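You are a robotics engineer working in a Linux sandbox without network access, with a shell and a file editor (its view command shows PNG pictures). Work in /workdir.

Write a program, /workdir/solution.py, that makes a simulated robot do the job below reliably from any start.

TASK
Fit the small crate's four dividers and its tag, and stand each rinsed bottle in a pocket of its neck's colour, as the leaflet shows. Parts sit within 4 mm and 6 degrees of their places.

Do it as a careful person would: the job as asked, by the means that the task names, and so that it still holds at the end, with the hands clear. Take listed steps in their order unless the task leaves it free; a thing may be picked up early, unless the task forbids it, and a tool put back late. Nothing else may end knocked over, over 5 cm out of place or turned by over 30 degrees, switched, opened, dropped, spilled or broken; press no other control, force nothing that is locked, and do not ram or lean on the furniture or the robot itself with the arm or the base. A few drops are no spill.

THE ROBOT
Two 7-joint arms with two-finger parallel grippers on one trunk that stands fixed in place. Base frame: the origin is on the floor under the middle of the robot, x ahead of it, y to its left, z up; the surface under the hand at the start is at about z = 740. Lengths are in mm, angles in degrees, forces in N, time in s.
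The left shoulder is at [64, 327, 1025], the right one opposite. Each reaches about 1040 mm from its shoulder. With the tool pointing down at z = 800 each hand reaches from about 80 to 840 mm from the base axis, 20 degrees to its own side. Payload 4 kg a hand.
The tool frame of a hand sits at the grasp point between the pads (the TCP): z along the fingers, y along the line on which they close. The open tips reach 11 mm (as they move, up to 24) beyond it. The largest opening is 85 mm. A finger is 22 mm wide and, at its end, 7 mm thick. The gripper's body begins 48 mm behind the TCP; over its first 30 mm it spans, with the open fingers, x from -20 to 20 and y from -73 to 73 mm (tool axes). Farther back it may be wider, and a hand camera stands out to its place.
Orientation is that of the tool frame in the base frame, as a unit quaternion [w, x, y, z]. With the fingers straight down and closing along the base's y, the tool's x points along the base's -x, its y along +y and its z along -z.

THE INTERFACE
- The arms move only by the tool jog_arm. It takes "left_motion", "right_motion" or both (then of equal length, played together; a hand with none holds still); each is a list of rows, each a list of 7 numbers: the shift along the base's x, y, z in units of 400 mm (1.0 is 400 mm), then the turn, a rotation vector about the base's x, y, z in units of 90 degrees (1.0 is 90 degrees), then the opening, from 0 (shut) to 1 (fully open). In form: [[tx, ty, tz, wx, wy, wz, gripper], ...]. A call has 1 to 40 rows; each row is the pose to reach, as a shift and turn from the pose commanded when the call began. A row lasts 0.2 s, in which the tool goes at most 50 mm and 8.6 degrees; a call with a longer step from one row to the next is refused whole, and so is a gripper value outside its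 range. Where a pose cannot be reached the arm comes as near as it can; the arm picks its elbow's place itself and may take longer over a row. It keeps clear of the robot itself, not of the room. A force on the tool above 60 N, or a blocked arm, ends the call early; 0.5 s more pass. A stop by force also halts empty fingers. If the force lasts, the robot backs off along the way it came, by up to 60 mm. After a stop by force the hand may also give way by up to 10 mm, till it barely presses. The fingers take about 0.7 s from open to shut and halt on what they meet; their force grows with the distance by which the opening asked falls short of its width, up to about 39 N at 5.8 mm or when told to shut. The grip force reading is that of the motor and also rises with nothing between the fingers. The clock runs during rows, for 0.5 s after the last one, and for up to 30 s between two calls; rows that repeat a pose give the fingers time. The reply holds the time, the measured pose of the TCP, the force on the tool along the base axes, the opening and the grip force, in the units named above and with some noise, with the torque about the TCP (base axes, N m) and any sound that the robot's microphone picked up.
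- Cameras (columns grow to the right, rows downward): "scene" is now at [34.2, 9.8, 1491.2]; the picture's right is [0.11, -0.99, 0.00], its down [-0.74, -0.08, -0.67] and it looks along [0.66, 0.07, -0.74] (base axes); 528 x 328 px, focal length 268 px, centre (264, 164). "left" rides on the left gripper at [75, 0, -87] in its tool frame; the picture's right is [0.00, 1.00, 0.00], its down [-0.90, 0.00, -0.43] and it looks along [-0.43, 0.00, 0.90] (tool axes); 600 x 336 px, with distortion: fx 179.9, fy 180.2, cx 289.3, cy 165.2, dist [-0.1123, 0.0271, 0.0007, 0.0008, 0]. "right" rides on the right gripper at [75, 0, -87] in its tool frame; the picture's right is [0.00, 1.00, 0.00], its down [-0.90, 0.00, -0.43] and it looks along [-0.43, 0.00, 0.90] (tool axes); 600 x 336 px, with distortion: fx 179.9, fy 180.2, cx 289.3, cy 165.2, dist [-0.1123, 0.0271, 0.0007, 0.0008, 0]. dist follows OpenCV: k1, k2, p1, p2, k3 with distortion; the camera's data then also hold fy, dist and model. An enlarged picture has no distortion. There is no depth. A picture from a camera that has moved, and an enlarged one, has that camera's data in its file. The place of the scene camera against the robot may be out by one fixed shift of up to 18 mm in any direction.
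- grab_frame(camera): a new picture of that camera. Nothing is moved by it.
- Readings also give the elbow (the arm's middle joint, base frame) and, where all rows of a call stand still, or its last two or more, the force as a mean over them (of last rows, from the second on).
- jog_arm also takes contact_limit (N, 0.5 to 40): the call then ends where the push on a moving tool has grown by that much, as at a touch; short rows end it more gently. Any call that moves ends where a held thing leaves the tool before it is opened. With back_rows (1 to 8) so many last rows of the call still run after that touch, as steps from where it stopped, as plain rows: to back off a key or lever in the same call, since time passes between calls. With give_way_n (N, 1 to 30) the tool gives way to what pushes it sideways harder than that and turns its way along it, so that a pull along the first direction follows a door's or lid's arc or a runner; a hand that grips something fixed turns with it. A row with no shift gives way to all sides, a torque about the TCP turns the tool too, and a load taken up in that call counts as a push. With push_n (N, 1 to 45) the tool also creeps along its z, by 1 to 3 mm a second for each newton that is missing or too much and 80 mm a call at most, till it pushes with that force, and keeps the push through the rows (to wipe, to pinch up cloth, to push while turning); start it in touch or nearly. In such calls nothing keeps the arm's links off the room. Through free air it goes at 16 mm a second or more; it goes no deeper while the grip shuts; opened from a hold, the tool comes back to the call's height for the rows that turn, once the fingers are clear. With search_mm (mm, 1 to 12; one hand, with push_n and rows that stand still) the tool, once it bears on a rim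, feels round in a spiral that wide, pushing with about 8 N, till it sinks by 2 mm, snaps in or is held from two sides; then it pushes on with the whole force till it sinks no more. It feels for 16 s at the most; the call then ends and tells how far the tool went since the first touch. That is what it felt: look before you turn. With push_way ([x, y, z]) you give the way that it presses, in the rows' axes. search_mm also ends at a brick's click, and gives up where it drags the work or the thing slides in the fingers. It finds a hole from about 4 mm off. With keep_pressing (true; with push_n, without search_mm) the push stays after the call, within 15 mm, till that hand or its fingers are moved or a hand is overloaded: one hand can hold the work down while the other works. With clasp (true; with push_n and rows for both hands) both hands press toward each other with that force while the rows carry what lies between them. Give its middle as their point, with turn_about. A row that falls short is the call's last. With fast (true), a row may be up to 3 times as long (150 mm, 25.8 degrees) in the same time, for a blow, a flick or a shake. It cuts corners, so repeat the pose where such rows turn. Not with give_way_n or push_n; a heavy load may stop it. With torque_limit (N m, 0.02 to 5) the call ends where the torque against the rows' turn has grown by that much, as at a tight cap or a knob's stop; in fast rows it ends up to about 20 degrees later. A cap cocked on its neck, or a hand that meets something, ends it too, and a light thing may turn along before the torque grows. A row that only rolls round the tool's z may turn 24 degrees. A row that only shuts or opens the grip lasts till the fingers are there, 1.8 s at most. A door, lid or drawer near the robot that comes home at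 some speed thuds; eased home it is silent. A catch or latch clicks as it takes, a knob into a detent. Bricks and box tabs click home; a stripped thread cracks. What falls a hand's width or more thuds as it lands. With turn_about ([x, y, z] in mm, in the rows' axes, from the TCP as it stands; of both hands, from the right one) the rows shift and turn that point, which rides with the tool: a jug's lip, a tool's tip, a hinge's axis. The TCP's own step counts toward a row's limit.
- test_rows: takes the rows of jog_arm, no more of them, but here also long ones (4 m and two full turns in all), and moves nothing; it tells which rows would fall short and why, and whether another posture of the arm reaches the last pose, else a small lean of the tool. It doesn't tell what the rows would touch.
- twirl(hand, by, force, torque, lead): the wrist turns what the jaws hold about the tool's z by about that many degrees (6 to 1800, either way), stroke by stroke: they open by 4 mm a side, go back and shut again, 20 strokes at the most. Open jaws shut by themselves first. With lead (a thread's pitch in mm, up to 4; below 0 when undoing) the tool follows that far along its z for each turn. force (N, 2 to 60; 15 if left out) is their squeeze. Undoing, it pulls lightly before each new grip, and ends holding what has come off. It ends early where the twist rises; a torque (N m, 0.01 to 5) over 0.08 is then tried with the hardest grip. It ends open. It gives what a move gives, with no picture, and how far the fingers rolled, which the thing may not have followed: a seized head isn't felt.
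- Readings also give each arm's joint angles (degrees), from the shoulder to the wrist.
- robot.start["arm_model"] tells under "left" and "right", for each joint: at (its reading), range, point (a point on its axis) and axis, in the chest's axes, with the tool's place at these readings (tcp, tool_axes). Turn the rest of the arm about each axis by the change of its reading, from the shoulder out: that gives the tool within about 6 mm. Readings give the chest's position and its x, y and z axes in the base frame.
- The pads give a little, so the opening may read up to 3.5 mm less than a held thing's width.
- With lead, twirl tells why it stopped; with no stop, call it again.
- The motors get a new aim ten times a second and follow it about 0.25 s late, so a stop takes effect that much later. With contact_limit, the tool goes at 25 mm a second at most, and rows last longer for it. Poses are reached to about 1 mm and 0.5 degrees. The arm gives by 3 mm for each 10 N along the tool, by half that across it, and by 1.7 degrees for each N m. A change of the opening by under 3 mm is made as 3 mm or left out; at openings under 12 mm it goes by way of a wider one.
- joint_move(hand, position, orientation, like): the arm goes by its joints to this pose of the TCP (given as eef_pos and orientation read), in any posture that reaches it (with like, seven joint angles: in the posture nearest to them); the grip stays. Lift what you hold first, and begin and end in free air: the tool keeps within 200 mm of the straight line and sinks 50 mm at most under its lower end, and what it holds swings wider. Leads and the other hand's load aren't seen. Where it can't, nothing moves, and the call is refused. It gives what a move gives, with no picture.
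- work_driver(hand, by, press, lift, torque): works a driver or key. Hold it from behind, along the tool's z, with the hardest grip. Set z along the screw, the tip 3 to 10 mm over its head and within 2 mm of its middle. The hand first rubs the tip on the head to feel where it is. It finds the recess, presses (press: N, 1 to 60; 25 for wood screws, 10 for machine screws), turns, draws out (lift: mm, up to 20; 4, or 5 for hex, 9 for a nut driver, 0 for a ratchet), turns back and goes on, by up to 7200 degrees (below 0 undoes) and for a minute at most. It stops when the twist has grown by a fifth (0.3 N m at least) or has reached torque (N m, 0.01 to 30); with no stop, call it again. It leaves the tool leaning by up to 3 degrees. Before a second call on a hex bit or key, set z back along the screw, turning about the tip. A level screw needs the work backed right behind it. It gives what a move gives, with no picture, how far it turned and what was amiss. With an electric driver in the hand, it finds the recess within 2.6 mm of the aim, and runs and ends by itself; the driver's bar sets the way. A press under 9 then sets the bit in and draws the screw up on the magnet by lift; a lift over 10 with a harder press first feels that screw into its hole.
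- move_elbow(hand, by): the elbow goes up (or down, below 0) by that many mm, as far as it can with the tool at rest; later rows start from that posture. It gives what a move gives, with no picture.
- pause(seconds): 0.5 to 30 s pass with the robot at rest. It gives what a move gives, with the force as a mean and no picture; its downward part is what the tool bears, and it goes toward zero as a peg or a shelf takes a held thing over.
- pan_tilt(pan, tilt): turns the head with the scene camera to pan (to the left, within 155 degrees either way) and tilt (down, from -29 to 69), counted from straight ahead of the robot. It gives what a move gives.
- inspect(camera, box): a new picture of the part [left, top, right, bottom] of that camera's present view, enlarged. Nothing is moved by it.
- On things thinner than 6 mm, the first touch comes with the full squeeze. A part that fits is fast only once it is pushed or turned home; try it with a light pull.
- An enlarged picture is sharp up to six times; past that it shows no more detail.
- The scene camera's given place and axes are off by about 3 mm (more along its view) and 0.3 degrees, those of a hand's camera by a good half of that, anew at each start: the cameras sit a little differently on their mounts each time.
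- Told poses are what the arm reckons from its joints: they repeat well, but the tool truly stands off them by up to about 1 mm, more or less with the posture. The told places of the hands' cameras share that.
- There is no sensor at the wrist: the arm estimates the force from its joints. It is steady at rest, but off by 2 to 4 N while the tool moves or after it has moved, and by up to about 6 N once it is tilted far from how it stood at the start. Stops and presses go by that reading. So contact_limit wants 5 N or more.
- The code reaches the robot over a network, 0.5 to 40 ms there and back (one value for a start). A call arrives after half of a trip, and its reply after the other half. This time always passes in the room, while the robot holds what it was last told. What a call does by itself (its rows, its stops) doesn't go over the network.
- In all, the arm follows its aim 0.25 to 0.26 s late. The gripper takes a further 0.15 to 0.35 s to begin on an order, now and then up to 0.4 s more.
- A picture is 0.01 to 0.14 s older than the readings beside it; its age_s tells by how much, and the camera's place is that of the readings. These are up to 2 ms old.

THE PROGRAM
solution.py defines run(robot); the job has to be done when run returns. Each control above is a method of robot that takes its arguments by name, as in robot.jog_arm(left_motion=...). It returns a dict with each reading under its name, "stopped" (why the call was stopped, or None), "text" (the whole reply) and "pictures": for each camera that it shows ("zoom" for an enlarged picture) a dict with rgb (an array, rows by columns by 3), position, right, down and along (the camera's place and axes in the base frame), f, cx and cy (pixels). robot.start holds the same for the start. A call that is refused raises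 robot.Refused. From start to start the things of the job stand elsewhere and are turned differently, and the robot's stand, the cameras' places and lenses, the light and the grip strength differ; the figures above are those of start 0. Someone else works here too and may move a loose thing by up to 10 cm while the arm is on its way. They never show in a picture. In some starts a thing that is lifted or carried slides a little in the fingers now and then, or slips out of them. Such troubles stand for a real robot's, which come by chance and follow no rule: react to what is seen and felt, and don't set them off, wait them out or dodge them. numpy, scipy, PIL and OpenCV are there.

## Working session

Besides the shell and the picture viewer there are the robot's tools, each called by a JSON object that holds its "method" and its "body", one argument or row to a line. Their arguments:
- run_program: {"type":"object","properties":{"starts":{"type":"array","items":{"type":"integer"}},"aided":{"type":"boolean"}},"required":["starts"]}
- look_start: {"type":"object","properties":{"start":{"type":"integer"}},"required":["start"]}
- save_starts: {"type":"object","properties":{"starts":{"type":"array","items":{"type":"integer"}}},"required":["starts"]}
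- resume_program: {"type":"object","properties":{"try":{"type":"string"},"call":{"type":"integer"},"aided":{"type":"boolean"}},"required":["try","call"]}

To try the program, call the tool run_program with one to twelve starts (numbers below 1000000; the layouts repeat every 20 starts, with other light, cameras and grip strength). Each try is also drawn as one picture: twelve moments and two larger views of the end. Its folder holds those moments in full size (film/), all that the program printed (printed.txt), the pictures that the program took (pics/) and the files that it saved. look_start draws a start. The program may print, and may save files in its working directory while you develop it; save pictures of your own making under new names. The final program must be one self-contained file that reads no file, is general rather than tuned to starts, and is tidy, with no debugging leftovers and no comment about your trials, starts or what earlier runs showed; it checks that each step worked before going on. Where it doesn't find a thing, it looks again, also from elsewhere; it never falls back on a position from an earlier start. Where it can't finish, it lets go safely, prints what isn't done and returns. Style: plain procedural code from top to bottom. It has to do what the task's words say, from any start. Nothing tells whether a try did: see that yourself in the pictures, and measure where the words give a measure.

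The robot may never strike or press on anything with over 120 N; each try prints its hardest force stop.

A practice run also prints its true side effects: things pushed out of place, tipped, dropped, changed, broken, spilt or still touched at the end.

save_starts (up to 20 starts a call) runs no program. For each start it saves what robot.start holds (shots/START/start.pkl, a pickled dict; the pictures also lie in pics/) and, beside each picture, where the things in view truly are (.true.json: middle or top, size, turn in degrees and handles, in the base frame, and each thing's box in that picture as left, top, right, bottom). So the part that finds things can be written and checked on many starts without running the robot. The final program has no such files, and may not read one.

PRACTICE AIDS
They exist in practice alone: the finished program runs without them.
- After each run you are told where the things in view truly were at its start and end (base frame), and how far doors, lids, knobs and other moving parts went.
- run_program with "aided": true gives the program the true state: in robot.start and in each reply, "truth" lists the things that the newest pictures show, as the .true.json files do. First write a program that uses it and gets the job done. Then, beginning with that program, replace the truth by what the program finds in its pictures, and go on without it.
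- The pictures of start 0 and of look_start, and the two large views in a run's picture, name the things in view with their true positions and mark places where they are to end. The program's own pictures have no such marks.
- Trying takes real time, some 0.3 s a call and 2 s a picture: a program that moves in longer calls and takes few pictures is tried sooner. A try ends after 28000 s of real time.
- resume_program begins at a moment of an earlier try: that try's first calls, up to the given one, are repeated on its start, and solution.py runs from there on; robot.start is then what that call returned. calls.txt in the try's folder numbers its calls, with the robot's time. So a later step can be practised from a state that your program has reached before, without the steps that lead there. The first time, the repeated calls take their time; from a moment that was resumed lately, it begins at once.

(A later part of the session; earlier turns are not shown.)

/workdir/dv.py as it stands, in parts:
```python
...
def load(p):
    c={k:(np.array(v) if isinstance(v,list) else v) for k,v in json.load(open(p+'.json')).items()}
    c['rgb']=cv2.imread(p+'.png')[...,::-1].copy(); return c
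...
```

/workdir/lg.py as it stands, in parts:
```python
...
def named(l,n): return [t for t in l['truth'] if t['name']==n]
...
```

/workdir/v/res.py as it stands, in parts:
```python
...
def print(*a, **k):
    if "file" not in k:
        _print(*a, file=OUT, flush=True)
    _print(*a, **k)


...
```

```bash
cd /workdir && export OMP_NUM_THREADS=1 && python3 - <<'EOF'
from lg import *
P=pickle.load(open('runs/022_start219/log.pkl','rb'))
for l in P['log'][-12:]:
    print(l['n'],l['kind'],[(t['centre']) for t in named(l,'purple-necked bottle')], [t['centre'] for t in named(l,'small crate')])
EOF
tail -45 runs/022_start219/log.txt | cut -c1-200; sed -n 296,325p runs/022_start219/log.txt | cut -c1-220
```

```text
574 see_bottle [[616.0, -324.0, 772.0], [650.0, 11.0, 860.0]] [[617.0, 112.0, 800.0]]
587 see_crate [[616.0, -324.0, 772.0], [649.0, 11.0, 860.0]] [[617.0, 112.0, 800.0]]
590 see_bottle [[616.0, -324.0, 772.0], [649.0, 11.0, 860.0]] [[617.0, 112.0, 800.0]]
603 see_crate [[616.0, -324.0, 772.0], [651.0, 13.0, 860.0]] [[617.0, 112.0, 800.0]]
606 see_bottle [[616.0, -324.0, 772.0], [651.0, 13.0, 860.0]] [[617.0, 112.0, 800.0]]
613 see_bottle [[616.0, -324.0, 772.0], [651.0, 13.0, 860.0]] [[617.0, 112.0, 800.0]]
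624 see_bottle [[380.0, -38.0, 962.0], [651.0, 13.0, 860.0]] [[617.0, 112.0, 800.0]]
635 see_crate [[582.0, 14.0, 993.0], [651.0, 13.0, 860.0]] [[617.0, 112.0, 800.0]]
643 see_crate [[582.0, 15.0, 860.0], [651.0, 13.0, 860.0]] [[617.0, 112.0, 800.0]]
646 see_bottle [[582.0, 15.0, 860.0], [651.0, 13.0, 860.0]] [[617.0, 112.0, 800.0]]
656 see_tag [[582.0, 15.0, 860.0], [651.0, 13.0, 860.0]] [[617.0, 112.0, 800.0]]
666 see_crate [[582.0, 15.0, 860.0], [651.0, 13.0, 860.0]] [[617.0, 112.0, 800.0]]
  #654 t=894.4 jog r p=[420.2, -328.7, 1301.2] F=[-0.3, -2.5, 1.5] M=[0.37, 0.15, 0.14] o=62.1 q=[-4, -8, -3, 72, 0, 90, 1]  
  #655 t=897.5 joi r p=[424.8, 36.0, 1041.7] F=[-0.9, -1.7, 0.2] M=[0.25, -0.21, -0.08] o=62.1 q=[39, 34, -3, 60, -6, 92, -48]  
  #656 t=899.0 jog r p=[424.7, 35.4, 908.4] F=[-1.7, 0.0, 0.4] M=[-0.02, -0.3, 0.07] o=62.1 q=[39, 40, -3, 76, -6, 71, -46]  
TAG [ 0.7  1.4 -0.3] 0.75
  #660 t=901.3 jog r p=[418.8, 34.4, 878.7] F=[-2.9, -0.4, 0.5] M=[-0.02, -0.5, -0.01] o=62.1 q=[39, 41, -3, 80, -6, 66, -46]  
  #661 t=902.4 jog r p=[414.1, 35.2, 855.6] F=[-2.2, 0.2, -0.7] M=[-0.16, -0.36, -0.01] o=62.1 q=[40, 42, -3, 82, -6, 62, -46]  
  #662 t=904.4 jog r p=[408.4, 35.7, 819.9] F=[-2.1, 0.5, 0.1] M=[-0.17, -0.25, -0.14] o=62.1 q=[40, 45, -3, 85, -6, 57, -46] lim 
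  #663 t=906.4 jog r p=[408.5, 35.7, 819.8] F=[-2.2, 0.5, 0.2] M=[-0.17, -0.26, -0.15] o=49.9 q=[40, 45, -3, 85, -6, 57, -46]  
  #664 t=908.7 jog r p=[408.2, 35.9, 1060.0] F=[-2.1, -1.1, -0.5] M=[0.18, -0.24, -0.06] o=49.9 q=[40, 32, -3, 60, -6, 94, -50]  
  #665 t=912.4 jog r p=[617.2, -62.2, 1060.1] F=[0.7, -2.3, 0.8] M=[0.28, 0.03, -0.06] o=49.9 q=[26, 42, 15, 43, -20, 93, -107]  
  #666 t=914.1 jog r p=[617.4, -43.5, 940.0] F=[-2.2, -1.5, -0.3] M=[0.09, -0.43, -0.02] o=49.9 q=[29, 45, 14, 59, -20, 74, -104]  
HELD crate tag [617.0, -39.0, 906.0] -180.0 0 [ 1.   0.1 34.3] call 668
CRATE right the tag [-0.   0.8 -0.3] 0.19 0.19 0.64 0.64 SCENE
  #673 t=917.5 jog r p=[617.2, -39.5, 920.5] F=[-1.8, -0.6, -0.5] M=[0.0, -0.31, 0.04] o=49.9 q=[29, 46, 14, 61, -21, 71, -104]  
  #674 t=918.7 jog r p=[618.0, -33.7, 921.3] F=[-2.6, -3.6, 1.3] M=[-0.17, -0.34, -0.09] o=49.9 q=[30, 47, 14, 60, -20, 72, -105]  
  #675 t=920.5 jog r p=[617.7, -33.7, 911.9] F=[-2.8, -3.8, 2.2] M=[-0.05, -0.31, 0.02] o=49.9 q=[30, 47, 14, 61, -21, 70, -104] lim stopped in row 7 (right hand): the force on the tool changed by as 
  #676 t=921.6 jog r p=[616.9, -32.4, 919.4] F=[-2.2, -4.8, 0.2] M=[-0.28, -0.26, -0.12] o=49.9 q=[30, 47, 14, 60, -21, 72, -105]  
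  #677 t=922.7 jog r p=[617.8, -31.6, 921.1] F=[-1.7, -4.7, 1.2] M=[-0.24, -0.14, -0.08] o=49.9 q=[30, 47, 14, 59, -21, 72, -105]  
  #678 t=924.8 jog r p=[618.0, -31.1, 912.0] F=[-1.8, -3.0, 1.6] M=[-0.07, -0.13, 0.04] o=49.9 q=[30, 48, 14, 60, -21, 71, -104] lim stopped in row 8 (right hand): the force on the tool changed by as 
  #679 t=925.9 jog r p=[618.7, -30.9, 920.4] F=[-1.9, -4.4, -0.9] M=[-0.04, -0.17, -0.12] o=49.9 q=[29, 47, 14, 60, -21, 72, -104]  
  #680 t=927.0 jog r p=[615.1, -30.4, 921.1] F=[-1.3, 0.6, 0.3] M=[-0.11, -0.13, 0.0] o=49.9 q=[30, 47, 14, 60, -21, 72, -104]  
  #681 t=929.2 jog r p=[616.3, -31.2, 907.7] F=[-1.5, 0.6, 2.0] M=[0.09, -0.17, -0.21] o=49.9 q=[30, 47, 14, 62, -21, 70, -104] lim stopped in row 9 (right hand): the force on the tool changed by as m
  #682 t=930.4 jog r p=[616.0, -32.8, 921.6] F=[-2.3, -0.6, 0.1] M=[0.03, -0.3, -0.06] o=49.9 q=[30, 46, 14, 61, -20, 71, -104]  
  #683 t=931.5 jog r p=[617.6, -31.5, 920.8] F=[-0.9, -0.9, 0.9] M=[0.08, -0.09, 0.01] o=49.9 q=[30, 47, 14, 60, -21, 72, -104]  
  #684 t=934.0 jog r p=[617.3, -31.9, 904.6] F=[-0.2, -3.6, 0.6] M=[0.26, 0.08, 0.07] o=49.9 q=[30, 48, 14, 62, -21, 69, -104] lim stopped in row 10 (right hand): the force on the tool changed by as m
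  #685 t=935.1 jog r p=[617.0, -29.9, 921.5] F=[-1.5, -3.1, 1.2] M=[0.02, -0.29, -0.12] o=49.9 q=[30, 47, 14, 60, -20, 72, -105]  
  #686 t=936.2 jog r p=[616.8, -31.8, 921.8] F=[-0.2, -2.1, 0.6] M=[0.22, -0.03, 0.0] o=49.9 q=[30, 47, 14, 60, -21, 72, -104]  
  #687 t=938.5 jog r p=[617.4, -31.5, 908.1] F=[-1.9, 0.6, 3.1] M=[-0.15, -0.26, -0.04] o=49.9 q=[30, 48, 14, 61, -21, 70, -104] lim stopped in row 9 (right hand): the force on the tool changed by as 
  #688 t=939.7 jog r p=[617.1, -34.2, 920.6] F=[-0.9, -0.4, -0.8] M=[0.01, -0.25, -0.02] o=49.9 q=[30, 47, 14, 60, -21, 72, -104]  
  #689 t=940.8 jog r p=[618.8, -33.3, 920.9] F=[-2.1, -0.2, 1.4] M=[-0.11, -0.43, -0.03] o=49.9 q=[30, 47, 14, 60, -21, 72, -104]  
  #690 t=942.7 jog r p=[618.4, -32.5, 911.9] F=[-3.0, -0.8, 0.2] M=[0.13, -0.48, 0.02] o=49.9 q=[30, 48, 14, 60, -21, 71, -104] lim stopped in row 7 (right hand): the force on the tool changed by as m
  #691 t=943.8 jog r p=[619.6, -32.2, 920.4] F=[-0.4, -1.2, 0.7] M=[0.15, -0.1, 0.02] o=49.9 q=[30, 47, 14, 59, -21, 72, -105]  
  #692 t=945.0 jog r p=[615.5, -32.0, 920.3] F=[-1.1, -1.1, 0.2] M=[0.18, -0.12, 0.02] o=49.9 q=[30, 47, 14, 60, -21, 72, -104]  
  #693 t=947.9 jog r p=[615.9, -32.9, 893.9] F=[-0.2, -2.5, 5.3] M=[0.08, -0.07, -0.02] o=49.9 q=[30, 48, 14, 64, -21, 67, -103] lim 
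  #694 t=949.2 jog r p=[614.9, -31.9, 891.8] F=[0.1, -0.5, 0.1] M=[0.05, 0.02, 0.07] o=62.1 q=[30, 48, 14, 63, -22, 67, -104]  
  #695 t=950.5 jog r p=[615.6, -32.5, 932.3] F=[-0.7, -1.3, -0.3] M=[0.13, -0.18, -0.12] o=62.1 q=[30, 46, 14, 59, -21, 73, -105]  
  #696 t=952.0 jog r p=[615.6, -32.4, 931.3] F=[-0.3, -0.5, -0.4] M=[0.0, -0.13, -0.1] o=0.0 q=[30, 46, 14, 59, -21, 73, -105]  
  #697 t=953.1 jog r p=[617.4, -33.3, 931.6] F=[0.1, -1.6, -0.3] M=[0.13, -0.06, -0.07] o=0.0 q=[30, 46, 14, 59, -21, 73, -105]  
  #698 t=955.5 jog r p=[617.4, -32.4, 913.9] F=[-2.1, -1.1, 2.5] M=[0.0, -0.34, -0.01] o=0.0 q=[30, 47, 14, 61, -21, 70, -104] lim stopped in row 9 (right hand): the force on the tool changed by as mu
  #699 t=956.8 jog r p=[617.2, -32.9, 944.3] F=[-2.0, -1.1, 0.2] M=[0.05, -0.36, -0.1] o=0.0 q=[30, 46, 14, 58, -20, 75, -106]  
  #700 t=958.3 jog r p=[617.3, -33.7, 1041.1] F=[-0.5, -0.4, 0.8] M=[-0.1, -0.13, -0.02] o=0.0 q=[29, 44, 15, 43, -20, 91, -110]  
  #701 t=964.5 joi r p=[419.6, -328.8, 1301.6] F=[0.4, -1.5, 0.0] M=[0.19, 0.05, 0.15] o=0.0 q=[3, -8, 2, 72, 1, 90, 0]  
The dividers, the bottles and the tag are in the crate.
FINAL PICTURE 701
INSIDE crate tag [617.0, -31.0, 852.0] 179.0 0  call 704
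NEW marble [655.0, 83.0, 896.0] None None  call 359
CRATE left None [ 0.8  1.5 -0.3] 0.39 0.40 
BOTTLE left pink [655.8  82.  746. ] [ 0.8 -1.   0. ] 0.73 MISS 3.2
  #364 t=516.6 jog l p=[654.9, 81.5, 1031.1] F=[-1.0, 2.1, -0.9] M=[-0.28, 0.02, 0.17] o=56.3 q=[15, 36, 15, 74, -52, 66, 90]  
  #365 t=518.0 jog l p=[655.2, 82.2, 997.2] F=[-0.6, 0.1, 0.0] M=[0.17, 0.21, 0.05] o=56.3 q=[14, 37, 14, 77, -53, 62, 94]  
  #366 t=519.9 jog l p=[655.9, 82.3, 960.4] F=[-0.4, 0.5, 0.5] M=[-0.04, 0.12, 0.08] o=56.3 q=[14, 40, 14, 80, -56, 59, 99] lim 
  #367 t=521.8 jog l p=[655.6, 82.3, 960.7] F=[-0.5, 0.5, 0.8] M=[-0.03, 0.14, 0.12] o=35.2 q=[14, 40, 14, 80, -56, 59, 99]  
  #368 t=522.9 jog l p=[655.6, 82.1, 966.4] F=[-1.1, 0.2, -3.8] M=[0.01, 0.1, 0.1] o=35.2 q=[14, 39, 14, 80, -56, 59, 98]  
  #369 t=524.0 jog l p=[652.4, 81.2, 967.0] F=[-0.3, 0.4, -4.8] M=[-0.09, 0.2, 0.09] o=35.2 q=[14, 39, 14, 81, -56, 59, 98]  
  #370 t=525.3 jog l p=[653.0, 81.5, 961.0] F=[-0.1, 0.0, 1.2] M=[-0.22, 0.05, 0.05] o=35.2 q=[14, 39, 13, 81, -56, 58, 99] lim 
  #371 t=527.5 jog l p=[652.9, 81.5, 961.2] F=[-0.7, -0.5, -2.0] M=[-0.14, -0.04, 0.04] o=56.8 q=[14, 39, 13, 81, -56, 58, 99]  
  #372 t=529.0 jog l p=[652.3, 81.3, 1028.2] F=[-0.8, 1.2, -2.3] M=[-0.23, -0.04, 0.01] o=56.8 q=[14, 35, 15, 75, -52, 65, 90]  
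  #373 t=530.3 jog l p=[631.7, 149.6, 1031.4] F=[-0.2, -0.3, -1.0] M=[-0.08, 0.01, 0.21] o=56.8 q=[8, 32, 16, 80, -52, 68, 97]  
CRATE left None [ 0.5  1.5 -0.2] 0.40 0.40 
BOTTLE left pink [655.2  82.  746.1] [ 0.2 -1.   0.1] 0.77 MISS 2.5
  #380 t=533.9 jog l p=[655.0, 81.5, 1030.7] F=[0.3, 0.7, -0.6] M=[0.04, 0.03, -0.01] o=56.8 q=[14, 35, 15, 74, -51, 65, 89]  
  #381 t=535.2 jog l p=[655.8, 82.3, 997.3] F=[-0.7, 0.0, 0.1] M=[0.1, 0.08, 0.01] o=56.8 q=[14, 37, 13, 78, -53, 61, 93]  
  #382 t=537.2 jog l p=[655.3, 81.7, 960.8] F=[1.3, 0.4, -0.4] M=[0.02, 0.11, -0.07] o=56.8 q=[14, 39, 13, 81, -56, 58, 98] lim 
  #383 t=539.0 jog l p=[655.1, 81.7, 961.0] F=[1.2, 0.3, -0.2] M=[0.01, 0.1, -0.02] o=35.2 q=[14, 39, 13, 81, -56, 58, 98]  
  #384 t=540.1 jog l p=[655.9, 81.7, 965.2] F=[-0.8, 2.5, -4.9] M=[-0.2, 0.09, 0.11] o=34.7 q=[14, 39, 13, 80, -56, 59, 97]  
  #385 t=541.2 jog l p=[652.3, 82.2, 968.6] F=[-0.7, 1.4, -4.2] M=[-0.16, 0.05, 0.13] o=34.7 q=[14, 38, 13, 81, -55, 59, 98]  
  #386 t=542.8 jog l p=[653.3, 81.1, 961.7] F=[0.8, 0.6, 1.2] M=[-0.23, 0.04, 0.03] o=34.7 q=[14, 39, 13, 81, -56, 58, 98] lim 
  #387 t=545.1 jog l p=[653.3, 81.3, 961.8] F=[0.7, 1.0, -1.9] M=[-0.28, 0.05, 0.01] o=56.3 q=[14, 39, 13, 81, -56, 58, 98]  
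  #388 t=546.6 jog l p=[652.5, 80.8, 1029.1] F=[-0.3, 0.6, -1.8] M=[-0.18, -0.01, 0.07] o=56.3 q=[14, 35, 14, 75, -51, 64, 90]  
  #389 t=547.9 jog l p=[632.0, 148.8, 1030.4] F=[0.7, -0.9, -1.4] M=[-0.03, 0.07, 0.05] o=56.3 q=[8, 32, 15, 81, -52, 68, 98]  
CRATE left None [ 0.6  1.4 -0.2] 0.40 0.40 
BOTTLE left pink [656.   82.4 746.2] [ 1.  -0.6  0.2] 0.81 MISS 3.5
  #396 t=551.6 jog l p=[656.3, 82.0, 1030.4] F=[0.6, 0.1, 0.0] M=[0.13, 0.31, 0.11] o=56.3 q=[14, 35, 14, 74, -51, 65, 90]  
  #397 t=553.0 jog l p=[656.4, 82.3, 996.6] F=[0.1, 0.3, -1.0] M=[-0.2, 0.05, 0.02] o=56.3 q=[13, 37, 12, 77, -53, 62, 94]  
  #398 t=554.9 jog l p=[656.5, 82.1, 959.6] F=[-1.2, 0.4, -1.1] M=[0.04, -0.06, 0.25] o=56.3 q=[13, 39, 12, 80, -56, 58, 99] lim 
```

```bash
cd /workdir && cat ed.py && cat src/b_plan.py | sed -n 1,263p
```

```text
def sub(path, old, new, count=1):
    s=open(path).read(); assert s.count(old)>=1,(path,old); assert count!=1 or s.count(old)==1,(path,old,s.count(old)); open(path,'w').write(s.replace(old,new))
def between(path, start, end, new):
    s=open(path).read(); i=s.index(start); j=s.index(end,i) if end else len(s); open(path,'w').write(s[:i]+new+s[j:])
A,B,C,E,D='src/a_base.py','src/b_plan.py','src/c_see.py','src/e_steps.py','src/dev.py'
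# ---------------------------------------------------------------------------- the arms' model

def read_arm_model(start, hand):
    model = start["arm_model"][hand]
    chest, axes = np.array(start["chest position"]), np.array(start["chest axes"]).T
    spin = np.array([np.cross(np.eye(3), axis) for axis in unit(np.array(model["axis"]) @ axes.T)])
    points = np.array(model["point"]) @ axes.T + chest
    return {"at": np.array(model["at"]), "range": np.array(model["range"]), "points": points,
            "axes": unit(np.array(model["axis"]) @ axes.T), "spin": spin, "spin2": spin @ spin,
            "tcp": axes @ model["tcp"] + chest, "tool": axes @ np.array(model["tool_axes"]).T,
            "shoulder": at_height(points[0], points[1][2])}


def forward(hand, q):
    """For rows of joint angles: the TCP, the tool's frame, and each joint's point and axis."""
    arm = S["arm"][hand]
    change = np.radians(np.atleast_2d(q) - arm["at"])[..., None, None]
    turns = np.eye(3) + np.sin(change) * arm["spin"] + (1 - np.cos(change)) * arm["spin2"]
    R, t = np.tile(np.eye(3), (len(turns), 1, 1)), np.zeros((len(turns), 3))
    points, axes = np.zeros((2, len(turns), 7, 3))
    for j in range(7):
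        points[:, j], axes[:, j] = R @ arm["points"][j] + t, R @ arm["axes"][j]
        R = R @ turns[:, j]
        t = points[:, j] - R @ arm["points"][j]
    return R @ arm["tcp"] + t, R @ arm["tool"], points, axes


def inverse(hand, p, R, q, rounds):
    """Joint angles near q for the poses, by least motion as in jog_arm, and how far they miss."""
    low, high = S["arm"][hand]["range"].T
    for _ in range(rounds):
        tcp, tool, points, axes = forward(hand, q)
        error = np.hstack([(p - tcp) / 300.0, np.radians(turn_between(tool, R))])
        jacobian = np.concatenate([np.cross(axes, tcp[:, None] - points) / 300.0, axes], 2)
        square = jacobian.transpose(0, 2, 1) @ jacobian + 1e-3 * np.eye(6)
        change = (jacobian @ np.linalg.solve(square, error[..., None]))[..., 0]
        change *= np.minimum(1.0, 0.5 / (abs(change).max(1, keepdims=True) + 1e-9))
        q = np.clip(q + np.degrees(change), low, high)
    return q, 300.0 * np.linalg.norm(error, axis=1)


def hand_balls(width):
    """Balls (x, y, z, radius) in the tool's frame that enclose the hand; the first six are its fingers."""
    pairs = [(0, width / 2 + 4, 12, 10), (0, width / 2 + 7, -10, 12), (0, width / 2 + 20, -36, 14),
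             (0, 52, -70, 18), (0, 20, -66, 21), (58, 25, -150, 25)]
    single = [(-38, 0, -96, 19), (-38, 0, -122, 19), (82, 0, -104, 27), (0, 0, -115, 41),
              (0, 0, -165, 41), (0, 0, -215, 41), (0, 0, -262, 45), (0, 0, -WRIST_BACK, 50)]
    return np.array([(x, side * y, z, r) for x, y, z, r in pairs for side in (1, -1)] + single, float)


def balls_at(p, R, balls):
    return p[..., None, :] + balls[:, :3] @ np.swapaxes(R, -1, -2)


def link_balls(points):
    """Middles of balls of radius 50 along the upper arm and the forearm."""
    shoulder, elbow, wrist = points[:, 1], points[:, 3], points[:, 5]
    return np.stack([shoulder + f * (elbow - shoulder) for f in (0.4, 0.6, 0.8, 1.0)]
                    + [elbow + f * (wrist - elbow) for f in (0.25, 0.5, 0.75)], 1)


def arm_balls(hand, q, width):
    """Middles and radii of the balls that enclose a whole arm."""
    tcp, tool, points, _ = forward(hand, q)
    balls = hand_balls(width)
    return (np.concatenate([balls_at(tcp, tool, balls), link_balls(points)], 1),
            np.concatenate([balls[:, 3], np.full(7, 50.0)]))


# ---------------------------------------------------------------------------- choosing routes

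def penalty(margin, hard, soft):
    """0 where the margin is ample, growing as it shrinks, and unfit under the hard bound."""
    return 30.0 * np.clip((soft - margin) / (soft - hard), 0.0, 3.0) ** 2 + UNFIT * (margin < hard)


def is_upright(bottle):
    return bottle["axis"][2] > 0.9


def bottle_distance(points, bottle):
    foot, axis = bottle["foot"], bottle["axis"]
    body = segment_distance(points, foot + 25.0 * axis, foot + 125.0 * axis) - BOTTLE_RADIUS
    neck = segment_distance(points, foot + 125.0 * axis, foot + 213.0 * axis) - COLLAR_RADIUS - 3.0
    return np.minimum(body, neck)


def wall_distance(points):
    """How far the points are from the walls that stand left of and behind the table."""
    return np.minimum(W["left_bound"] - points[..., 1], W["far_bound"] - points[..., 0])


def clearance(points, radii, spare):
    """How far the balls keep from the standing bottles, the walls and the robot's mast."""
    gap = np.minimum(wall_distance(points), np.linalg.norm(points[..., :2], axis=-1) - 110.0)
    for bottle in W["bottles"]:
        if bottle is not spare and is_upright(bottle):
            gap = np.minimum(gap, bottle_distance(points, bottle))
    return (gap - radii).min(-1)


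def low_clearance(points, radii):
    """How far the balls keep from the table, the crate, the rack and the tub."""
    gap = points[..., 2] - TABLE
    for place, half, top in W["boxes"].values():
        gap = np.minimum(gap, box_distance(points, place, half, top))
    return (gap - radii).min(-1)


def posture_cost(hand, q, width):
    """What speaks against postures: joints near their ends, links near the room or the other arm."""
    low, high = S["arm"][hand]["range"].T
    points, radii = arm_balls(hand, q, width)
    theirs, their_radii = arm_balls(other(hand), joints(other(hand)), opening(other(hand)))
    apart = np.linalg.norm(points[:, :, None] - theirs[0], axis=-1) - radii[:, None] - their_radii
    return (penalty(np.minimum(q - low, high - q).min(1), 4.0, 20.0)
            + 0.5 * np.minimum(penalty(abs(q[:, 5]), 0.0, 20.0), 60.0)
            + penalty(clearance(points[:, -7:], radii[-7:], None), 0.0, 40.0)
            + penalty(wall_distance(points[:, -4]), 75.0, 120.0)          # the elbow may stray from its forecast
            + penalty(points[:, -7:, 2].min(1) - 50.0 - RIM, 0.0, 40.0)
            + penalty(apart.min((1, 2)), 15.0, 50.0))


def wrist_span(hand, p, R):
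    return np.linalg.norm(p - WRIST_BACK * R[..., 2] - S["arm"][hand]["shoulder"], axis=-1)


def within_reach(hand, p, R):
    """The pose, drawn level toward the shoulder as far as the arm's length asks."""
    out = p - WRIST_BACK * R[:, 2] - S["arm"][hand]["shoulder"]
    level = np.hypot(out[0], out[1])
    allowed = math.sqrt(max((WRIST_REACH - 15.0) ** 2 - out[2] ** 2, 100.0 ** 2))
    return p - at_height(out, 0.0) * max(0.0, 1.0 - allowed / level), R


def raised(hand, p, R):
    """The pose, lifted until the whole hand is over everything on the table."""
    balls = hand_balls(FULL_OPENING)
    lowest = (balls_at(p, R, balls)[:, 2] - balls[:, 3]).min()
    return within_reach(hand, p + UP * max(0.0, CLUTTER_TOP + 10.0 - lowest), R)


def sampled(routes):
    """Routes of equally many poses, filled in with poses along their straight moves."""
    P = np.array([[p for p, _ in route] for route in routes])
    R = np.array([[r for _, r in route] for route in routes])
    places, frames = [P[:, 0]], [R[:, 0]]
    for k in range(1, P.shape[1]):
        shift, turn = P[:, k] - P[:, k - 1], turn_between(R[:, k - 1], R[:, k])
        count = math.ceil(max(np.linalg.norm(shift, axis=1).max() / 35.0,
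                              np.linalg.norm(turn, axis=1).max() / 12.0, 0.1))
        for f in np.arange(1, count + 1) / count:
            places.append(P[:, k - 1] + f * shift)
            frames.append(turn_by(f * turn) @ R[:, k - 1])
    return np.stack(places, 1), np.stack(frames, 1)


def hand_cost(hand, routes, width, spare=None):
    """What speaks against routes, as far as the hand alone tells."""
    P, R = sampled(routes)
    balls = hand_balls(width)
    points = balls_at(P, R, balls)
    return (penalty(clearance(points, balls[:, 3], spare).min(1), 1.0, 18.0)
            + penalty(low_clearance(points[..., 6:, :], balls[6:, 3]).min(1), 1.0, 12.0)
            + penalty(WRIST_REACH + 12.0 - wrist_span(hand, P, R).max(1), 0.0, 45.0))


def swing_cost(hand, start, goals):
    """What speaks against going by the joints from one posture to each of the goals."""
    q = (start + np.linspace(0.05, 1.0, 14)[:, None, None] * (goals - start)).reshape(-1, 7)
    points, radii = arm_balls(hand, q, FULL_OPENING)
    cost = (posture_cost(hand, q, FULL_OPENING)
            + penalty((points[..., 2] - radii).min(1) - CLUTTER_TOP, -20.0, 0.0)
            + penalty((wall_distance(points) - radii).min(1), -10.0, 10.0))
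    return cost.reshape(14, -1).max(0) + abs(goals - start).max(1) / 15.0


def seeds(hand, p, R):
    """Postures to search from: the elbow up and swung to either side, the hand rolled both ways."""
    out = p - WRIST_BACK * R[:, 2] - S["arm"][hand]["shoulder"]
    toward = heading(out) * (-1.0 if hand == "left" else 1.0)
    return [[toward + swing, 25.0, 1.2 * swing, 85.0, 0.0, 65.0, roll]
            for swing in (-35.0, 0.0, 25.0, 50.0) for roll in (-110.0, 0.0, 110.0)]


def choose(hand, routes, costs, width, spare=None):
    """The best of the routes: its number, the posture in which to come down to it and its cost."""
    routes = [[raised(hand, *route[0])] + route for route in routes]
    costs = np.asarray(costs, float) + hand_cost(hand, routes, width, spare)
    best = None, None, UNFIT
    for batch in np.array_split(np.argsort(costs), math.ceil(len(costs) / 24))[:5]:
        if costs[batch[0]] >= best[2]:
            break
        starts = [[joints(hand)] + seeds(hand, *routes[i][0]) for i in batch]
        which = np.repeat(np.arange(len(batch)), len(starts[0]))
        P, R = sampled([routes[i] for i in batch])
        first, miss = inverse(hand, P[which, 0], R[which, 0], np.concatenate(starts), 25)
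        which, first = which[miss < 2.0], first[miss < 2.0]
        if len(which) == 0:
            continue
        q, worst = first, np.zeros(len(which))
        for k in range(P.shape[1]):
            q, miss = inverse(hand, P[which, k], R[which, k], q, 3)
            worst = np.maximum(worst, posture_cost(hand, q, width) + UNFIT * (miss > 4.0))
        coming = np.minimum(swing_cost(hand, joints(hand), first), 15.0 + swing_cost(hand, HOME, first))
        total = costs[batch[which]] + worst + coming
        k = total.argmin()
        if total[k] < best[2]:
            best = int(batch[which[k]]), first[k], total[k]
    return best


def swing(hand, goal, splits=2):
    """Go to a posture by the joints, in shorter legs if the robot refuses the whole."""
    start = joints(hand)
    if abs(goal - start).max() < 1.5:
        return
    tcp, tool, _, _ = forward(hand, goal)
    x, y, z, w = Rotation.from_matrix(tool[0]).as_quat()
    try:
        reply = call("joint_move", hand=hand, position=tcp[0].tolist(), like=goal.tolist(),
                     orientation=[float(w), float(x), float(y), float(z)])
    except S["robot"].Refused as refusal:
        if splits == 0:
            raise Setback(str(refusal))
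        swing(hand, (start + goal) / 2, splits - 1)
        swing(hand, goal, splits - 1)
        return
    note_aim(hand, None if reply["stopped"] else (tcp[0], tool[0]))
    if reply["stopped"]:
        raise Setback(reply["stopped"])


def rise(hand):
    """Lift the hand over everything on the table."""
    goal = raised(hand, *pose(hand))
    if np.linalg.norm(goal[0] - pose(hand)[0]) > 8.0:
        move(hand, goal)


def go_home(hand):
    if abs(joints(hand) - HOME).max() > 25.0 or np.linalg.norm(pose(hand)[0] - forward(hand, HOME)[0][0]) > 10.0:
        rise(hand)
        if joints(hand)[1] < -25.0:        # the upper arm leans out: raise it before it swings round
            swing(hand, joints(hand) + (HOME - joints(hand)) * [0.25, 0.85, 0.25, 0.25, 0.25, 0.25, 0.25])
        swing(hand, HOME)


def begin_route(hand, what, routes, costs, width, spare=None):
    """Choose among the routes, bring the hand to the first pose of the best and return its number."""
    rise(hand)
    best, posture, _ = choose(hand, routes, costs, width, spare)
    if best is None:
        W["crowded"] = np.array([p[:2] for p, _ in routes[0] if p[2] < CLUTTER_TOP]).reshape(-1, 2)
        raise Setback(f"the {hand} hand has no clear way to {what}")
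    if swing_cost(hand, joints(hand), posture[None])[0] > 15.0 + swing_cost(hand, HOME, posture[None])[0]:
        swing(hand, HOME)
    set_grip(hand, width)
    swing(hand, posture)
    move(hand, routes[best][0])
    return best
```

```bash
cd /workdir && cat fake.py && cat fk.sh mkres.py mkdrop.sh
```

```text
"""Kinematic stand-in for the robot: checks planning on the saved layouts."""
import sys, pickle, importlib.util, numpy as np, io, contextlib, time
from scipy.spatial.transform import Rotation
import lay
def loadsol(path='solution.py'):
    sp=importlib.util.spec_from_file_location('sol',path); m=importlib.util.module_from_spec(sp); sp.loader.exec_module(m); return m
class Refused(Exception): pass
class Fake:
    Refused=Refused
    def __init__(s,m,i,shift=None):
        s.m=m; s.start=pickle.load(open(f'shots/{i}/start.pkl','rb')); s.t=0.
        s.q={h:np.array(s.start[h+'_joint angles']) for h in m.HANDS}; s.o={h:85. for h in m.HANDS}
        s.held={h:None for h in m.HANDS}; s.T=[]; s.maxy=0; s.notes=[]
        T=lay.things(i); tub=[t for t in T if t['name']=='small tub'][0]
        for t in T:
            if 'yaw' not in t: continue
            R=m.yawed(t['yaw'])
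            if 'bottle' in t['name'] and t['tilt']>30:
                ax=m.yawed(tub['yaw']+(90 if t['name'][0]=='p' else 270))[:,0]; R=m.frame(ax,m.UP)
            s.T.append(dict(name=t['name'],p=np.array(t['centre'],float),R=R))
        if shift: shift(s.T)
    def pose(s,h):
        p,R,_,_=s.m.forward(h,s.q[h]); return p[0],R[0]
    def reply(s,stopped=None):
        r={'stopped':stopped,'time':round(s.t,1),'text':''}
        for h in s.m.HANDS:
            p,R=s.pose(h); x,y,z,w=Rotation.from_matrix(R).as_quat()
            r.update({h+'_eef_pos':np.round(p,1).tolist(),h+'_orientation':[w,x,y,z],h+'_joint angles':s.q[h].tolist(),h+'_opening':s.o[h],h+'_contact_force':0,h+'_moment':0})
        return r
    def follow(s,h):
        p,R=s.pose(h); pts,rad=s.m.arm_balls(h,s.q[h],s.o[h]); y=(pts[0,:,1]+rad).max(); s.maxy=max(s.maxy,y); s.elb=max(getattr(s,'elb',0),pts[0,-4,1])
        if y>s.m.W.get('left_bound',999)+3: print('OVER',round(y),(pts[0,:,1]+rad).argmax(),s.q[h].round())
        for t,dp,dR in s.held[h] or []: t['p']=p+R@dp; t['R']=R@dR
    def jog_arm(s,left_motion=None,right_motion=None,contact_limit=None):
        h='left' if left_motion else 'right'; rows=np.array(left_motion or right_motion); m=s.m
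        assert len(rows)<=40,len(rows)
        p0,R0=s.pose(h); last=(p0,R0); s.t+=.5
        for row in rows:
            p,R=p0+row[:3]*400,m.turn_by(row[3:6]*90)@R0
            d=np.linalg.norm(p-last[0]); a=np.linalg.norm(m.turn_between(last[1],R))
            assert d<=50 and a<=8.6,(d,a)
            s.t+=max(.2,d/25 if contact_limit else 0)
            q,miss=m.inverse(h,p[None],R[None],s.q[h][None],8); s.q[h]=q[0]; last=(p,R)
            if miss[0]>3: s.notes.append(f'miss {h} {miss[0]:.0f} at {p.round()}')
            s.follow(h)
        g=rows[-1,6]*85; p,R=s.pose(h)
        if g>1:
            if abs(g-s.o[h])>1: s.t+=1
            s.o[h]=g
            if s.held[h]:
                t=s.held[h][0][0]; s.held[h]=None
                if not any(s.held[k] and s.held[k][0][0] is t for k in s.held):
                    c=[u for u in s.T if u['name']=='small crate'][0]
                    if 'divider' in t['name']: t['p'][2]=801
                    if 'tag' in t['name']: t['p'][2]=852.5
                    if 'bottle' in t['name'] and t['R'][2,2]>.9: t['p'][2]=860
        elif s.o[h]>0 and not s.held[h]:
            s.t+=1; s.o[h]=0.
            for t in s.T:
                l=t['R'].T@(p-t['p']); n=t['name']; w=None
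                if 'bottle' in n and np.hypot(l[0],l[1])<8 and abs(l[2])<114: w=37.6 if l[2]>70 else 58.5
                if 'divider' in n and 'rack' not in n and abs(l[0])<40 and abs(l[1])<5 and 0<l[2]<60: w=2.7
                if 'tag' in n and np.hypot(l[0],l[1])<8 and 0<l[2]<42: w=50.2
                if n=='small crate' and abs(abs(l[1])-75)<5 and abs(l[0])<130 and l[2]<62: w=13.
                if w:
                    ts=[t]+([u for u in s.T if 'divider' in u['name'] and np.linalg.norm((u['p']-t['p'])[:2])<85] if w==13. else [])
                    s.held[h]=[(u,R.T@(u['p']-p),R.T@u['R']) for u in ts]; s.o[h]=w; break
        if contact_limit==10.0:
            s.q[h]=m.inverse(h,(p+m.UP*22)[None],R[None],s.q[h][None],8)[0][0]; return s.reply('touch')
        return s.reply()
    def joint_move(s,hand,position,orientation,like):
        a=s.q[hand].copy(); b=np.array(like); s.t+=1+abs(a-b).max()/20
        for f in np.linspace(0,1,12): s.q[hand]=a+f*(b-a); s.follow(hand)
        return s.reply()
    def pause(s,seconds): s.t+=seconds+.5; return s.reply()
    def pan_tilt(s,**k): s.t+=1.3; return s.reply()
    def truth(s):
        return [dict(name=t['name'],centre=np.round(t['p'],1).tolist(),yaw=s.m.heading(t['R'][:,0]),tilt=float(np.degrees(np.arccos(np.clip(t['R'][2,2],-1,1))))) for t in s.T]
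    def grab_frame(s,camera): return {'pictures':{camera:s.start['pictures'][camera]},'truth':s.truth()}
    def inspect(s,camera,box): return {'pictures':{'zoom':s.start['pictures'][camera]},'truth':s.truth()}
def one(i,path='v/fakesol.py',shift=None):
    m=loadsol(path); m.S['try_above']=True; m.S['layout']=i; f=Fake(m,i,shift); out=io.StringIO(); t0=time.process_time()
    try:
        with contextlib.redirect_stdout(out): m.run(f)
    except Exception as e:
        import traceback; out.write(traceback.format_exc())
    txt=out.getvalue(); open(f'v/fake{i}.txt','w').write(txt); L=txt.strip().split('\n')
    costs=[l.split('cost ')[1].split()[0].split('.')[0] for l in L if l.startswith('CHOOSE')]
    print(i,f"t={f.t:.0f} cpu={time.process_time()-t0:.0f} elbow={f.elb:.0f} maxy={f.maxy:.0f}/{m.W['left_bound']:.0f}",[l.split('reach')[1] for l in L if l.startswith('SURVEY')][:1],'costs',' '.join(costs),'|',L[-1][:90],flush=True)
    for l in sorted(set([l for l in L if l.startswith(('Setback','While'))]))[:6]+f.notes[:3]: print('     ',l[:150])
if __name__=='__main__':
    for i in (map(int,sys.argv[1:]) if sys.argv[1:] else range(20)): one(i)
#!/bin/sh
# planning check on the kinematic fake, all layouts (or those given)
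cd /workdir; export OMP_NUM_THREADS=1
cat src/a_base.py src/b_plan.py src/c_see.py src/d_*.py src/e_steps.py src/truth.py > v/fakesol.py
if [ $# -gt 0 ]; then python3 fake.py "$@"; else python3 fake.py 0 1 2 3 4 5 6 7 8 9 > v/fa.txt & python3 fake.py 10 11 12 13 14 15 16 17 18 19 > v/fb.txt; wait; cat v/fa.txt v/fb.txt; fi
"""mkres.py RUN BODYFILE: dev build that restores the state logged at the look with the tag in hand"""
import sys,pickle,base64,os
from lg import *
run='runs/'+sys.argv[1]
l=[l for l in logs(run,'see_crate') if l['load'][l['args'][0]]=='the tag'][-1]
blob=base64.b64encode(pickle.dumps(dict(world=l['world'],errors=l['errors'],gains=l['gains'],hand=l['args'][0]))).decode()
src=open('src/dev.py').read()+f'''

import base64
def restore(robot):
    st = pickle.loads(base64.b64decode("{blob}"))
    s0 = pickle.load(open("/workdir/shots/0/start.pkl", "rb")) if "arm_model" not in robot.start else robot.start
    S.update(robot=robot, now=robot.start, load=dict.fromkeys(HANDS), grip=dict.fromkeys(HANDS, FULL_OPENING),
             arm={{hand: read_arm_model(s0, hand) for hand in HANDS}}, aim={{}})
    begin_seeing(); W.update(st["world"]); S.update(errors=st["errors"], gains=st["gains"])
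    hand = st["hand"]
    S["grip"][hand] = 0.0
    for h in HANDS: note_aim(h)
    S["load"][hand] = dict(what="the tag", width=TAG_WIDTH, wide=TAG_OPENING, trail=[])
    D["n"] = 100
    return hand
'''+open(sys.argv[2]).read()
open('v/res.py','w').write(src); os.system('./build.sh v/res.py'); print('call',l['n'],l['args'][0])
cat src/dev.py src/drop.py > /tmp/devdrop.py && ./build.sh /tmp/devdrop.py && sed -i 's/^TRIES = 5/TRIES = 4/' solution.py
```

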